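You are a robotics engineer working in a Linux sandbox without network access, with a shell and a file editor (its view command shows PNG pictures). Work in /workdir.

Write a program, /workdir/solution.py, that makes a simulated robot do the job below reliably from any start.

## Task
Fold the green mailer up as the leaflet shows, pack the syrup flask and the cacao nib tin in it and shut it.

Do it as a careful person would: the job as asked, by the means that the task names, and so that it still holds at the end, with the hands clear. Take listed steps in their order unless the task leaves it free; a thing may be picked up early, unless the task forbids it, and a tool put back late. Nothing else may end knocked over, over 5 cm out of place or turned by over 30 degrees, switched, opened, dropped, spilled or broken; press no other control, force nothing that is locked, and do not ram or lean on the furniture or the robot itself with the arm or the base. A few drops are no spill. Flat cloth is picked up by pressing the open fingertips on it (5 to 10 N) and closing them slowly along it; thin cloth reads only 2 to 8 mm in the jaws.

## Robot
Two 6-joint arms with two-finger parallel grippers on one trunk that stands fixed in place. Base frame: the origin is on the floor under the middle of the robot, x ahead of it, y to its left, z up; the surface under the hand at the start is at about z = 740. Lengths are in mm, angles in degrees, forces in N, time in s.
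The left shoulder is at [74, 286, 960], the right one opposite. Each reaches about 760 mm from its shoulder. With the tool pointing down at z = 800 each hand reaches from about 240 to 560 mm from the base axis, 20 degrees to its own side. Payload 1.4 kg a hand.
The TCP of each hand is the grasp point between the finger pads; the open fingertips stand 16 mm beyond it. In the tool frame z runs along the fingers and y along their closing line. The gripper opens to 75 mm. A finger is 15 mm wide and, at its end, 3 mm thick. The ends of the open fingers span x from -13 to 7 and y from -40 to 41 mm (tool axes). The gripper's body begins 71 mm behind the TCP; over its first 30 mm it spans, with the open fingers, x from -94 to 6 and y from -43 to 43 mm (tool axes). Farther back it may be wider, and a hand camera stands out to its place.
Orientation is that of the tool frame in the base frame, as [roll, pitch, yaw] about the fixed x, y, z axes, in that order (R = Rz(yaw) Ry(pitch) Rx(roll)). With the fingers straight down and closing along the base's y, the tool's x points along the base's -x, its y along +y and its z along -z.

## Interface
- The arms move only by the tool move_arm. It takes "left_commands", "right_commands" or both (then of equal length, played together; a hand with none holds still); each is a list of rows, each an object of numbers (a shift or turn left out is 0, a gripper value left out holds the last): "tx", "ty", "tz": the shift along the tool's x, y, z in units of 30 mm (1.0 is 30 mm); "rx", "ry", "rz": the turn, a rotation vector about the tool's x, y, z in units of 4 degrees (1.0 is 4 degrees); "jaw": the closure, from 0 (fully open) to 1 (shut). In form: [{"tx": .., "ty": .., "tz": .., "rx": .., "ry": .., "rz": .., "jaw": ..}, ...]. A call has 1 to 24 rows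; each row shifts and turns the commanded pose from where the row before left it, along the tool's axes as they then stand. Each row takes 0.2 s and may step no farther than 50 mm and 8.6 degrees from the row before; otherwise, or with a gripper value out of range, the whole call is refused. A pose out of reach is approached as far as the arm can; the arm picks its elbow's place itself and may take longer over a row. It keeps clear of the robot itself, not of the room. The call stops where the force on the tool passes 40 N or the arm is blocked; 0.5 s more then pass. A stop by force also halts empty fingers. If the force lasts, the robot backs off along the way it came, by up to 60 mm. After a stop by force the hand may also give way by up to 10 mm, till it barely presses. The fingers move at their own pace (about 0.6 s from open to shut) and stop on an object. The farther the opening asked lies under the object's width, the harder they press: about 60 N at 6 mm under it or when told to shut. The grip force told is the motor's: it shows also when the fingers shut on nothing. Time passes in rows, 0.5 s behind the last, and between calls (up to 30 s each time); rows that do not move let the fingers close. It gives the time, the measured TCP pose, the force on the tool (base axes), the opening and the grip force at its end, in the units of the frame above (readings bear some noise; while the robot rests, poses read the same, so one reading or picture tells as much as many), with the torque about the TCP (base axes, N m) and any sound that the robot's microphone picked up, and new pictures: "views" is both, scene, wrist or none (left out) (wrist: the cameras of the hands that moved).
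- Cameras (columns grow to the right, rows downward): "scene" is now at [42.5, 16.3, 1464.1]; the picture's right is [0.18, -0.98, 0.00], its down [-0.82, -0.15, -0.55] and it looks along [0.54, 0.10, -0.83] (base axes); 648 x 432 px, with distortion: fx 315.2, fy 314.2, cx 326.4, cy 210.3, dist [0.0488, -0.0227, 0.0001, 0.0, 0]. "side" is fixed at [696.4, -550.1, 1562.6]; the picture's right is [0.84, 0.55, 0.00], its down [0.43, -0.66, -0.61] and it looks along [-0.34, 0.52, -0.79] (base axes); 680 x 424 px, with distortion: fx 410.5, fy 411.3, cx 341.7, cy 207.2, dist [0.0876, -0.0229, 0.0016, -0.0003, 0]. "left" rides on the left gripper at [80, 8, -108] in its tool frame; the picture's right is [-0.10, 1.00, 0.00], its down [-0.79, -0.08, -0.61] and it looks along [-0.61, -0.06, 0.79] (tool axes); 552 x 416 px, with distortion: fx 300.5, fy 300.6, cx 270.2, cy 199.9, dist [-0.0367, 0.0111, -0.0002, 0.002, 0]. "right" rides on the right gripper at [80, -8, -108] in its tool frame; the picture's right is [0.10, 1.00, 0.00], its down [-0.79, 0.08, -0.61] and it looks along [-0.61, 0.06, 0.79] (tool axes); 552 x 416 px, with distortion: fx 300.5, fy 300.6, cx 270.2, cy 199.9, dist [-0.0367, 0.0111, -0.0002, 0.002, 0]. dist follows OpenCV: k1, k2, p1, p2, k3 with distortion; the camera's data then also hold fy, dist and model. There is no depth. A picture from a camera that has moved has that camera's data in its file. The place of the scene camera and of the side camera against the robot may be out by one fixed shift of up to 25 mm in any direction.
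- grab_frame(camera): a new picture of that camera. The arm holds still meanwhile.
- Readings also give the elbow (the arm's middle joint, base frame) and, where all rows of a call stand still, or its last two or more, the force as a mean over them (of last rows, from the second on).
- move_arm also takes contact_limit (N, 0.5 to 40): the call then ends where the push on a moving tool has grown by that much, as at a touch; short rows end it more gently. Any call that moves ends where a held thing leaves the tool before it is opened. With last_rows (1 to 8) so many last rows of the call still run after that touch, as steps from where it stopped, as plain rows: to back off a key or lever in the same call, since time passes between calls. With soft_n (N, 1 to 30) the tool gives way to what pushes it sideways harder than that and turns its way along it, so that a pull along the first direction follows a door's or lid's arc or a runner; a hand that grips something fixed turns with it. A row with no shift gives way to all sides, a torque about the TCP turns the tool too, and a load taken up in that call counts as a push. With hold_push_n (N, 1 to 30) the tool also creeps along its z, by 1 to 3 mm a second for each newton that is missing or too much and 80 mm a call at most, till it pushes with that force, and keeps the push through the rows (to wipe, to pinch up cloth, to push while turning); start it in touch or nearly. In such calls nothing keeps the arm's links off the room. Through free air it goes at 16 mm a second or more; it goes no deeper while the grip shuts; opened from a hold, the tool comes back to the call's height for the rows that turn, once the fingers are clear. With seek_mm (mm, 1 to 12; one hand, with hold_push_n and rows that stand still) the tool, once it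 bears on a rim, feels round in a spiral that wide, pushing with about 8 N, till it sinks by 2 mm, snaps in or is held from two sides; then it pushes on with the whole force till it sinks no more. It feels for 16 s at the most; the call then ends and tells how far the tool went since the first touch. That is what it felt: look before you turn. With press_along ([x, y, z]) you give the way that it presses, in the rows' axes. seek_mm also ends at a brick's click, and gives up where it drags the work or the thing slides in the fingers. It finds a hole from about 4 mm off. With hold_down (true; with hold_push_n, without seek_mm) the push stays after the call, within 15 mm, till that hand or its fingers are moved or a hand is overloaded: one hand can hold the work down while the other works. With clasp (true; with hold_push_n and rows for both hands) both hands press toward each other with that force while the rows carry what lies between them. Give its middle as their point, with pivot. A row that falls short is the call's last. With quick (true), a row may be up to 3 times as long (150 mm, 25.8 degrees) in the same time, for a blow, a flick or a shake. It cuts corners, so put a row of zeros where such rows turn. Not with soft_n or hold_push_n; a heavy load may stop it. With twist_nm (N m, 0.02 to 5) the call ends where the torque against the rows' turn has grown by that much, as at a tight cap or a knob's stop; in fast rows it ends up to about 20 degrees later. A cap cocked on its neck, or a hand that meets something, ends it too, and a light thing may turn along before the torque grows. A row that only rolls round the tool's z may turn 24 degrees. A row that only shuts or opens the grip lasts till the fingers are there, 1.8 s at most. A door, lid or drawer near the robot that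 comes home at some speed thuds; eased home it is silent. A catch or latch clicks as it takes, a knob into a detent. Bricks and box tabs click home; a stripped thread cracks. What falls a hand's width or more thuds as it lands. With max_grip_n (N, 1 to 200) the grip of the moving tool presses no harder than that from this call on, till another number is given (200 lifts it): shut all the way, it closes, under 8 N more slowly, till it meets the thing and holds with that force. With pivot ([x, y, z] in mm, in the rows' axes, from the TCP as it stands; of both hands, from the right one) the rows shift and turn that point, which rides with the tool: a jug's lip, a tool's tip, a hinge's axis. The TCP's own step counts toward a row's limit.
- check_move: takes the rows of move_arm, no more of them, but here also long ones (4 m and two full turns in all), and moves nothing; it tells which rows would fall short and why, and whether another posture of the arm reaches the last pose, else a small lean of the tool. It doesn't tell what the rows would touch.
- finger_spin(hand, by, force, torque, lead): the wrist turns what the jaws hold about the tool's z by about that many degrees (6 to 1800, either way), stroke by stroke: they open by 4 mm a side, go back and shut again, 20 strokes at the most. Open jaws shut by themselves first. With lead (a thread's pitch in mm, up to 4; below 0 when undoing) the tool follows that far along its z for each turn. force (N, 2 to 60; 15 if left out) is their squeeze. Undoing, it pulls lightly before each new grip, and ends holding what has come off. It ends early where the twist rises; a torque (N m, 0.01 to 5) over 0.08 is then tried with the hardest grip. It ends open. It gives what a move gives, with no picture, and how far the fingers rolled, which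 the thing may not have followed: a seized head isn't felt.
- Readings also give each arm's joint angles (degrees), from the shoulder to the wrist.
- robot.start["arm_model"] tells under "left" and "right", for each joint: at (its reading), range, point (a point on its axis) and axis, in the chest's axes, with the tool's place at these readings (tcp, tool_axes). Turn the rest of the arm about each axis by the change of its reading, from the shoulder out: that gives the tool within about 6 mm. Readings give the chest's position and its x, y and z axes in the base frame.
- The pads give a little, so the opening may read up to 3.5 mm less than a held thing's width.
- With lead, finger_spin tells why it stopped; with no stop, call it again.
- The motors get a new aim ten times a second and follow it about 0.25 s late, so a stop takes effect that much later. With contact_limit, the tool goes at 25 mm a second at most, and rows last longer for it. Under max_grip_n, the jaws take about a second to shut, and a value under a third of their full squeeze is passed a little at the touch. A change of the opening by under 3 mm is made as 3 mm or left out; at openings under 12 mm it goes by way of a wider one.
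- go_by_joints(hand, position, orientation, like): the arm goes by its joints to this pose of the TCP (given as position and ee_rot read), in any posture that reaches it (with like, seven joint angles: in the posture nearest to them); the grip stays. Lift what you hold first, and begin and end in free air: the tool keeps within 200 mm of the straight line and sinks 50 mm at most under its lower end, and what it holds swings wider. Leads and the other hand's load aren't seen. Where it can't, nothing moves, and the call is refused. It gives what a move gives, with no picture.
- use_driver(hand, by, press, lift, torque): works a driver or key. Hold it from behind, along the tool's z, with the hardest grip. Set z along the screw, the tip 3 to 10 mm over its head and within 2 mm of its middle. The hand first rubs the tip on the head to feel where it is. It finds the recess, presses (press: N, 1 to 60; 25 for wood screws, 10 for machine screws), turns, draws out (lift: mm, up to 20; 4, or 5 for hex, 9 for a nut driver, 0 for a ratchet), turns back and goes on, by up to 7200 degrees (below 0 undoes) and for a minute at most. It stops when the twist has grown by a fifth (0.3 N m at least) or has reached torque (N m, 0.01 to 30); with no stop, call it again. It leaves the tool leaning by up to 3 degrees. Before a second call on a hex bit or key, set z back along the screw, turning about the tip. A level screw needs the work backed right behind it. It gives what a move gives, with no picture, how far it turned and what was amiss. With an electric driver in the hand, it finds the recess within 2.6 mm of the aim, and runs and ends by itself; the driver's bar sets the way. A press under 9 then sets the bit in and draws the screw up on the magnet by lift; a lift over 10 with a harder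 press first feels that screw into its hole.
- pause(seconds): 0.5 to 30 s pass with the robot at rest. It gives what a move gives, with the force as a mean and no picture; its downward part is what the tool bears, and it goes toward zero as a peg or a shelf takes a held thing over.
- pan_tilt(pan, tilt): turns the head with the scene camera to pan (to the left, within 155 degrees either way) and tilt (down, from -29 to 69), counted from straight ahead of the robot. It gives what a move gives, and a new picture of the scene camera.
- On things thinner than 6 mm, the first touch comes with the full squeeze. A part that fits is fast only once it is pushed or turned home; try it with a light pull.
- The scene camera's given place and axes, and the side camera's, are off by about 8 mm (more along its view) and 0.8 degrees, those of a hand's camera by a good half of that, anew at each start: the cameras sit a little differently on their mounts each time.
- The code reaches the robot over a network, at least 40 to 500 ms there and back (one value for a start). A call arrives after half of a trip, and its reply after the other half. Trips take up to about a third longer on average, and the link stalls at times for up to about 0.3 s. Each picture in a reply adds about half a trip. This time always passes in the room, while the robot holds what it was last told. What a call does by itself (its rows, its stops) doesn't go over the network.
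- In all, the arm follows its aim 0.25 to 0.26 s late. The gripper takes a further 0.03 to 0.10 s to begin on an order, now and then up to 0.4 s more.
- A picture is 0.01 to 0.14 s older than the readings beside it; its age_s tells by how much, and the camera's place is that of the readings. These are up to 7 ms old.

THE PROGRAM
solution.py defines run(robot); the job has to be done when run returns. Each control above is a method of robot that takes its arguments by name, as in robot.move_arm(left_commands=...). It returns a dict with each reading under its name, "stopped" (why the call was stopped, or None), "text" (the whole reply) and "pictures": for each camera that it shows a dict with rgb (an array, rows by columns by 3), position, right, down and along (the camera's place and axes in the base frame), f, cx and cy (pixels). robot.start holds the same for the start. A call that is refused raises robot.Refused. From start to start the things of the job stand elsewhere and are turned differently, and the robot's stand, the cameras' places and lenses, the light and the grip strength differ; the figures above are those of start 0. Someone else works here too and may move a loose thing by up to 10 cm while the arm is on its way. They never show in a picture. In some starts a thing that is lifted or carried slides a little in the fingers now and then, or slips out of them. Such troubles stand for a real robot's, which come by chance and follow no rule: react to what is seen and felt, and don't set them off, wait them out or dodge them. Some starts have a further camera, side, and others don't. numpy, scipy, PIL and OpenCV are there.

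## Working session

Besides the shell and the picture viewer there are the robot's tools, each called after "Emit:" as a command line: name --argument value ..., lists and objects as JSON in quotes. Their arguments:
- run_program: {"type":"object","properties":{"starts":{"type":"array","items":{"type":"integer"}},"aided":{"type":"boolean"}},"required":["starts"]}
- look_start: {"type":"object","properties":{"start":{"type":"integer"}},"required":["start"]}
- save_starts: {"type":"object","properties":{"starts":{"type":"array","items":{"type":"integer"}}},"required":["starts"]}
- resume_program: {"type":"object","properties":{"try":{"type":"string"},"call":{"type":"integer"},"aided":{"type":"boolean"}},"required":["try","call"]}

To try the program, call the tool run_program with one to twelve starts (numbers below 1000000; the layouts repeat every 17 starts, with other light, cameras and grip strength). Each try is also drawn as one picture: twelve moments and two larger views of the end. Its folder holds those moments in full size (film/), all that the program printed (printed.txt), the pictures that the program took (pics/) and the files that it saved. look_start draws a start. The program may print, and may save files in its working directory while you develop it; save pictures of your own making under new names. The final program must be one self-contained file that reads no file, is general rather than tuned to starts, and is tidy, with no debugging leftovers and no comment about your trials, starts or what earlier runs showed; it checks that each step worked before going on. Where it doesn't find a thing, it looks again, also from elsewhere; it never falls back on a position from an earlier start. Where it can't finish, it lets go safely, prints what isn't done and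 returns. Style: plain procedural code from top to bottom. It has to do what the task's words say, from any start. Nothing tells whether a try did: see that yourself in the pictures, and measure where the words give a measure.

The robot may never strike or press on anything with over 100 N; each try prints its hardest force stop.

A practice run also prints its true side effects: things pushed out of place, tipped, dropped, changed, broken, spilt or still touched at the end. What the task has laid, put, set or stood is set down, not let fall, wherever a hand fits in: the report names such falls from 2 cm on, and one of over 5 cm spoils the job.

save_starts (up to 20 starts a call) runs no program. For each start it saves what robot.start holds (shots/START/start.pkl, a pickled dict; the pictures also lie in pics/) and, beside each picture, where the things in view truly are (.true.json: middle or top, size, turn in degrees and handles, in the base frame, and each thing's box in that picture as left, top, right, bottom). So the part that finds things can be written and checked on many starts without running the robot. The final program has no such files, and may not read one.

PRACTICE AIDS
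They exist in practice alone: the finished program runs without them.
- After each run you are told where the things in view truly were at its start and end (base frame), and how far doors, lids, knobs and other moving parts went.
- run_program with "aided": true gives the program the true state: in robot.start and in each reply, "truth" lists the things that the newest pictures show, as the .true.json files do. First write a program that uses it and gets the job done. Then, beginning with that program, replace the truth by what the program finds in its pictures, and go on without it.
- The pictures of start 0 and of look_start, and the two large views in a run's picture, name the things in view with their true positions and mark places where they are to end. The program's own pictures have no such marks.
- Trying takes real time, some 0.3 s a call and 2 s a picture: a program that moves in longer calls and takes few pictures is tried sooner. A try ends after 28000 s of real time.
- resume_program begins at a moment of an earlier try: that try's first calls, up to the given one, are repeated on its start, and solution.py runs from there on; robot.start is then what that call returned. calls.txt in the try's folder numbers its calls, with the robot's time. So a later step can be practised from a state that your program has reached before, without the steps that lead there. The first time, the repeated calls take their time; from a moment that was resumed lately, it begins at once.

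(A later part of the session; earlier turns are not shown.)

```bash
cd /workdir; cat cams.py dry.py ot.py
```

```text
# ---------------------------------------------------------------- cameras

def camera_pose(picture):
    u, _, v = np.linalg.svd(np.column_stack([picture['right'], picture['down'], picture['along']]))
    return vec(*picture['position']), u @ v


def project(picture, pose, points):
    Y = (np.asarray(points, float) - pose[0]) @ pose[1]
    z = np.maximum(Y[..., 2], 5)
    x, y = Y[..., 0] / z, Y[..., 1] / z
    k1, k2, p1, p2, k3 = picture.get('dist', np.zeros(5))
    r = np.minimum(x * x + y * y, 2.5)
    g = 1 + r * (k1 + r * (k2 + r * k3))
    return np.stack([picture['f'] * (x * g + 2 * p1 * x * y + p2 * (r + 2 * x * x)) + picture['cx'],
                     picture.get('fy', picture['f']) * (y * g + p1 * (r + 2 * y * y) + 2 * p2 * x * y)
                     + picture['cy']], -1)


def sample(image, uv):
    return cv2.remap(image, np.float32(uv[..., 0]), np.float32(uv[..., 1]), cv2.INTER_LINEAR)


def mount(hand, x):
    p, R = S['mount'][hand]
    return p + x[15:18], rv(x[18:21]) @ R


HALF = np.array([(0, -114.6), (7, -117.5), (10, -124.6), (93, -124.6), (93, -122.5), (120, -121), (143, -108),
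                 (143, -62), (140, -58.8), (93, -58.8), (93, -57.2), (163.5, -57.2), (163.5, -53.2), (235.7, -50.8),
                 (235.7, 50.8), (163.5, 53.2), (163.5, 57.2), (93, 57.2), (93, 58.8), (140, 58.8), (143, 62),
                 (143, 108), (120, 121), (93, 122.5), (83, 127), (100, 131.7), (112.5, 138.3), (125, 148.7),
                 (135, 161), (142.5, 174), (142.5, 207.5), (83, 229), (83, 236), (77.7, 236), (77.7, 279),
                 (75.5, 288), (69, 295), (60, 297.3), (0, 297.3)], float)
OUTLINE = np.vstack([HALF, HALF[-2:0:-1] * [-1, 1]])


def rim(polygon, step=4.0):
    """Points along an anticlockwise polygon, and their outward normals."""
    points, normals = [], []
    for a, b in zip(polygon, np.roll(polygon, -1, 0)):
        n = int(norm(b - a) / step)
        for k in range(n):
            points.append([*(a + (b - a) * (k + .5) / n), 0])
            normals.append(unit([b[1] - a[1], a[0] - b[0], 0]))
    return np.array(points), np.array(normals)


def fit_flat(picture, pose, search=10):
    """The camera's pose against the flat blank, from the blank's outline, with its information matrix."""
    p, R = pose
    image = cv2.GaussianBlur(picture['rgb'].astype(np.float32), (0, 0), .7)
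    red = image[..., 0].copy()
    green = np.float32((image[..., 1] > 1.15 * red) & (image[..., 1] > 40))
    bright = np.float32((red > 100) & (image[..., 1] < 1.1 * red))
    edge, N = rim(OUTLINE)
    soft = cv2.GaussianBlur(green - bright, (0, 0), 3)
    turns = [R @ rv([a, b, 0]) for a in range(-search, search + 1) for b in range(-search, search + 1)]
    scores = [sample(soft, project(picture, (p, Q), np.stack([edge - 4 * N, edge + 4 * N]))) for Q in turns]
    R = turns[np.argmax([np.maximum(v[0], 0) @ np.maximum(-v[1], 0) for v in scores])]
    for reach in (14, 9, 5, 3, 3):
        P = edge + np.outer(((p - edge) * N).sum(1) < 0, [0, 0, CARD])
        uv = project(picture, (p, R), P)
        n = (project(picture, (p, R), P + np.cross([0, 0, 1], N)) - uv)[:, ::-1] * [1, -1]
        n *= (np.sign(((project(picture, (p, R), P + N) - uv) * n).sum(1)) / (np.hypot(*n.T) + 1e-9))[:, None]
        s = np.arange(-reach - 4, reach + 4.1, .5)
        lines = uv[:, None] + s[None, :, None] * n[:, None]
        values = sample(red, lines)
        slope = values[:, 9:-7] - values[:, 7:-9]
        good = slope * (sample(green, lines)[:, :-16] > .9) * (sample(bright, lines)[:, 16:] > .9)
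        i = np.arange(len(P))
        k = np.clip(np.argmax(good * np.exp(-(s[8:-8] / reach) ** 2 / 2), 1), 1, good.shape[1] - 2)
        ok = (good[i, k] > 12) & ((P - p) @ R[:, 2] > 30)
        if ok.sum() < 40:
            return None
        bend = np.minimum(slope[i, k - 1] - 2 * slope[i, k] + slope[i, k + 1], -1e-3)
        offset = s[8:-8][k] + .5 * np.clip(.5 * (slope[i, k - 1] - slope[i, k + 1]) / bend, -1, 1)
        found = uv + offset[:, None] * n

        def misses(x):
            d = project(picture, (p + x[:3], rv(x[3:]) @ R), P[ok]) - found[ok]
            return np.r_[(d * n[ok]).sum(1), x[:3] / 20, x[3:] / 5]

        fit = least_squares(misses, np.zeros(6), loss='cauchy', f_scale=reach / 4)
        p, R = p + fit.x[:3], rv(fit.x[3:]) @ R
    if np.median(abs(fit.fun)) > .7:
        return None
    spread = 2 * np.linalg.inv(fit.jac.T @ fit.jac) + np.diag([.5] * 3 + [.1] * 3) ** 2
    return dict(pose=(p, R), count=int(ok.sum()), weight=np.linalg.cholesky(np.linalg.inv(spread)).T)


def fingertips(hand, reply):
    """Pairs of (point in the fingertip frame, its pixel) for the finger ends in a wrist picture."""
    picture, gap = reply['pictures'][hand], reply[hand + '_opening']
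    pairs = []
    for y in ((-gap / 2 - 1, gap / 2 + 1) if gap > 20 else (0,)):
        point = vec(5.5, y, 0)
        u, v = np.int32(project(picture, S['mount'][hand], point)) - [45, 35]
        patch = cv2.GaussianBlur(picture['rgb'][v:v + 80, u:u + 90, 1].astype(np.float32), (0, 0), .6)
        patch = cv2.resize(patch, None, fx=4, fy=4, interpolation=cv2.INTER_CUBIC)
        dark = np.percentile(patch[-40:], 12)
        level = (dark + np.percentile(patch[:60], 40)) / 2
        for _ in range(2):
            count, labels, stats, _ = cv2.connectedComponentsWithStats(np.uint8(patch < level))
            rooted = [k for k in range(1, count) if stats[k, 1] + stats[k, 3] == len(patch) and stats[k, 1] > 24]
            if not rooted:
                break
            k = max(rooted, key=lambda j: stats[j, 4])
            top = stats[k, 1]
            columns = np.nonzero(labels[top:top + 10] == k)[1]
            above = patch[top - 20:top - 8, int(columns.mean())].mean()
            level = (patch[top + 10:top + 24, int(columns.mean())].mean() + above) / 2
        else:
            if np.ptp(columns) < 56 and above > 1.4 * dark:
                pairs.append((point, vec(u + (columns.mean() + .5) / 4 - .5, v + top / 4 - .5)))
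    return pairs


def box_frame(x):
    return vec(x[0], x[1], TABLE), rot(2, x[2])


def calibrate(views, tips, lenses, guess, spread):
    """Fit both arms' errors and the blank's place to wrist views of the blank and of the fingertips."""
    def unpack(y):
        arms = {h: ARM_MEAN + ARM_SPREAD * y[3 + 21 * k:24 + 21 * k] for k, h in enumerate(HANDS)}
        return guess + spread * y[:3], arms

    def misses(y):
        place, arms = unpack(y)
        out = []
        for h in HANDS:
            m = mount(h, arms[h])
            out += [(project(lenses[h], m, point) - pixel) / .7 for point, pixel in tips[h]]
            if views[h]:
                for view, *pose in zip(views[h], *true_poses(h, np.array([v['q'] for v in views[h]]), arms[h])):
                    p, R = compose(invert(box_frame(place)), compose(pose, m))
                    turn = np.degrees(cv2.Rodrigues(R @ view['pose'][1].T)[0][:, 0])
                    out.append(view['weight'] @ np.r_[p - view['pose'][0], turn])
        r = np.concatenate(out)
        return np.r_[y, r / (1 + r * r / 4) ** .25]

    fit = least_squares(misses, np.zeros(45))
    S['place'], S['arm'] = unpack(fit.x)
    return float(np.sqrt(np.mean(fit.fun[45:] ** 2)))
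"""python3 dry.py layout [first:last step] [frames]: run the program against a kinematic stand-in and report clearances"""
import sys,os,numpy as np,cv2,pickle,inspect
import model
from model import *
from mont import mont
np.set_printoptions(precision=0,suppress=True,linewidth=200)
lay=int(sys.argv[1]); first,lastk=[int(a) for a in (sys.argv[2] if len(sys.argv)>2 else '0:99').split(':')]
want=[int(a) for a in sys.argv[3].split(',')] if len(sys.argv)>3 and sys.argv[3] else []
FAR=int(os.environ.get("FAR",600)); ALL=os.environ.get('ALL')
G={'__name__':'dry'}; src=''.join(open(f).read() for f in ('arms.py','cams.py','mailer.py','eyes.py','job.py')); st0=pickle.load(open('shots/%d/start.pkl'%lay,'rb'))
import truth as TR
T={t['name']:t for t in TR.truth(lay)} if isinstance(TR.truth(lay),list) else TR.truth(lay)
W={n:vec(*T[n]['centre'][:2],T[n]['yaw']) for n in ('green mailer','syrup flask','cacao nib tin')}
exec(compile(src,'solution.py','exec'),G); SS=G['S']
pend={}; gaps={h:75 for h in HANDS}; now={}; frames=[]; N=[0]; last=[None]; grip=[2]
rf=G['rows_for']
def rows_for(h,spots): pend[h]=spots; return rf(h,spots)
G['rows_for']=rows_for
def survey(*a,**k):
    G['set_place'](SS['place'])
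    for n in (*a,*k.get('scan',())): SS['folds'].setdefault(n,0)
    return SS['folds']
def calibrate(*a): SS['place']=W['green mailer'].copy()
class V:
    green=np.zeros((432,648),np.float32)
G.update(survey=survey,calibrate=calibrate,find_blank=lambda:(st0['pictures']['scene'],W['green mailer'].copy()),fit_flat=lambda *a:dict(pose=(np.zeros(3),np.eye(3))),
  fingertips=lambda *a:[],view_of=lambda *a:V,drawn=lambda *a:V.green,scene_view=lambda:V,wrist_view=lambda h:V,find_item=lambda v,n:W[n].copy(),in_mailer=lambda n:n in SS['packed'])
d0=G['drag']
def drag(ways,pull):
    d0(ways,pull)
    if len(ways)==2:
        a,b=ways['left'][-1],ways['right'][-1]; SS['place']=vec(*(a+b)[:2]/2,np.degrees(np.arctan2((b-a)[1],(b-a)[0])))
    else:
        w=list(ways.values())[0]
        for n in G['ITEMS']:
            if norm(W[n][:2]-w[0][:2])<5: W[n][:2]=w[-1][:2]
G['drag']=drag
class Fake:
    start=st0; t=0; Refused=KeyboardInterrupt
    def reply(s):
        r=dict(st0,stopped=None,text='',t=round(s.t,1)); r['heard']='click' if 'seat_wall' in [f.function for f in inspect.stack()] else None
        for h in now:
            p,R=G['commanded'](h,now[h]._replace(push=np.zeros(6))); r[h+'_position']=list(p-16*R[:,2]); r[h+'_ee_rot']=list(Rotation.from_matrix(R).as_euler('xyz',degrees=True)); r[h+'_opening']=gaps[h]
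            SS['command_dry']=1
        return r
    def pause(s,**k): s.t+=k['seconds']; return s.reply()
    def __getattr__(s,n): return lambda **k: s.reply()
    def move_arm(s,**k):
        hs=[h for h in HANDS if h+'_commands' in k]; n=len(k[hs[0]+'_commands']); s.t+=.2*n+.8; N[0]+=1
        st=[f for f in inspect.stack() if f.filename=='solution.py' and f.function not in('move','go','go_both','near','make_up','pinches','track','pinch','run','attempt','<listcomp>')]
        fn=st[0].function; off=len(''.join(open(f).read() for f in ('arms.py','cams.py','mailer.py','eyes.py')).split('\n'))-1
        for h in HANDS: now.setdefault(h,SS['aim'][h])
        for h in hs:
            for r in k[h+'_commands']:
                assert np.hypot(np.hypot(r['tx'],r['ty']),r['tz'])*30<=50 and np.hypot(np.hypot(r['rx'],r['ry']),r['rz'])*4<=8.6,(fn,r)
        w={}; B=SS['box'] if 'box' in SS and fn!='measure_arms' else box_frame(W['green mailer']); A1=SS.get('folds',{})
        state=repr((B,A1)); still=state==last[0]; last[0]=state
        def note(key,v):
            if key not in w or v[0]<w[key][0]: w[key]=v
        items={n[:5]:cuboid(*[(-v/2,v/2) for v in G['ITEMS'][n][:2]],(0,22))@rot(2,W[n][2]).T+[*W[n][:2],740] for n in G['ITEMS'] if n not in SS['packed']}
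        for i in sorted(set(range(n-1,-1,-1 if n<8 else -2))):
            for h in hs:
                now[h]=pend[h][i]; r=k[h+'_commands'][i]
                if 'jaw' in r: gaps[h]=max(75*(1-r['jaw']),52 if fn=='pick' else 8 if fn in('wrap','sink_tabs') else 2)
            act={h:arm_parts(h,(now[h].p-now[h].R@now[h].point,now[h].R),gaps[h]) for h in HANDS}
            cp={h:G['commanded'](h,now[h]) for h in HANDS}; com={h:arm_parts(h,cp[h],gaps[h]) for h in HANDS}
            box=box_parts(A1,B)
            note('hands',clearance(act['left'],act['right'],40)+(i,)); note('cmd',clearance(com['left'],com['right'],30)+(i,))
            for h in hs:
                q,m=ik(h,cp[h]); note('ik',(round(m),h[0],np.int32(q),i))
                note('plate',clearance({k:v for k,v in com[h].items() if k not in('upper',)},{'':PLATE},40)+(h[0],i))
                big={k:v for k,v in act[h].items() if not k.endswith('.0')}
                note('table',min((round(v[:,2].min()-740,1),k,h[0],i) for k,v in big.items()))
                if fn not in('pick','pack'): note('item',clearance(big,items,25)+(h[0],i))
            for h in HANDS:
                big={k:v for k,v in act[h].items() if not k.endswith('.0')}
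                if i==n-1 or still: note('box'+h[0],clearance(big,box,15)+(i,))
        note("far",(-round(max(v[:,0].max() for v in box.values()))*(fn.startswith("fold_") or fn.startswith("crease")),)); note('boxitem',clearance(box,items,25)); note('boxplate',clearance(box,{'':PLATE},25))
        lim=dict(hands=25,cmd=15,ik=10,plate=15,table=5,boxl=4,boxr=4,far=-FAR,item=15,boxitem=15,boxplate=20)
        o=['| %s %s'%(k,' '.join(str(x) for x in v)) for k,v in w.items() if v[0]<lim[k]]
        if o or ALL: print(N[0],'t%.0f'%s.t,fn,st[0].lineno-off,''.join(h[0] for h in hs),n,*o)
        if N[0] in want:
            g=[(act['left'],(200,140,90)),(act['right'],(90,140,220)),(box,(90,190,90)),(items,(60,60,160)),({'':PLATE},(120,120,120))]; L=B[0]+[0,0,70]; zoom=float(os.environ.get('Z',750))
            for e in ((-700,0,330),(-80,-750,200),(-60,0,900)):
                im=render(g[:4] if e[0]<-500 else g,L+e,L,(440,360),zoom); cv2.putText(im,str(N[0]),(4,16),0,.6,(0,0,0)); frames.append(im)
        return s.reply()
at0=G['attempt']; K=[0]
PRE={3:((350,0,-90),{}),4:((368,5,-90),dict(front=71,back=56))}
PRE[5]=PRE[4]
PRE[6]=((368,0,-90),{'front':55,'back':55,'left front ear':80,'left back ear':80})
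PRE[7]=((368,0,-90),{**PRE[6][1],'right front ear':80,'right back ear':80})
PRE[8]=((368,0,-90),{**PRE[7][1],'right wall':62,'back':46})
PRE[9]=((368,0,-90),{**PRE[7][1],'front':88,'back':88,**{'right '+k:90 for k in('wall','top','lining','front ear','back ear')}})
PRE[10]=((368,0,-90),{'front':90,'back':90,**{h+' '+k:90 for h in HANDS for k in('wall','top','lining','front ear','back ear')}})
PRE[11]=PRE[12]=PRE[10]
PRE[13]=((385,0,-90),{**PRE[10][1],'left wing':93,'right wing':93})
PRE[14]=((385,0,-90),{**PRE[13][1],'tuck':60})
def attempt(step,*a):
    k=K[0]; K[0]+=1
    if k<first or k>lastk: return True
    if k==first and k>0:
        G['set_place'](PRE[k][0] if k in PRE else W['green mailer']); SS['folds']=dict(PRE[k][1]) if k in PRE else {}; SS['limit']=float(os.environ.get('LIM',660))
        if os.environ.get('P'): G['set_place'](eval(os.environ['P']))
        if k>2:
            for n,s in zip(G['ITEMS'],(1,-1)): W[n][:2]=400,430*s
        if k>10: SS['packed']=list(G['ITEMS'])[:k-10]
        for h in HANDS: now[h]=SS['aim'][h]=spot((vec(290,340*side(h),935),DOWN)); SS['command'][h]=G['commanded'](h,now[h])
        SS['reply']=SS['robot'].reply()
    r=step(*a); print('==',k,step.__name__,*a,r,'t%.0f'%SS['robot'].t,'calls',N[0],SS['place']); return True
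G['attempt']=attempt
G['tip']=lambda h:(now[h].p-now[h].R@now[h].point,now[h].R) if h in now else G['corrected'](h,G['reading'](h))
G['run'](Fake())
if frames: mont(frames,'v/a.png',3)
"""offline helpers: load a stage state and pictures"""
import json,glob,sys,time,pickle,zlib,base64,re,os
exec(''.join(open(f).read() for f in ('arms.py','cams.py','mailer.py','eyes.py','job.py')))
import mont
np.set_printoptions(precision=1,suppress=True,linewidth=200)
def unplain(x):
    if isinstance(x,tuple) and x and isinstance(x[0],str) and x[0]=='Spot': return Spot(*x[1:])
    if isinstance(x,dict): return {k:unplain(v) for k,v in x.items()}
    return x
def state(run,k):
    st=pickle.loads(zlib.decompress(base64.b64decode(open('runs/%s/s%d.state'%(run,k)).read()))); S.update(unplain(st['S'])); S['reply']=st['reply']; return st
def pic(f):
    p=json.load(open(f[:-4]+'.json')); p['rgb']=cv2.imread(f)[:,:,::-1].copy(); return p
def call_pics(run):
    """picture files by call number"""
    return sorted(glob.glob('runs/%s/pics/*.png'%run))
```

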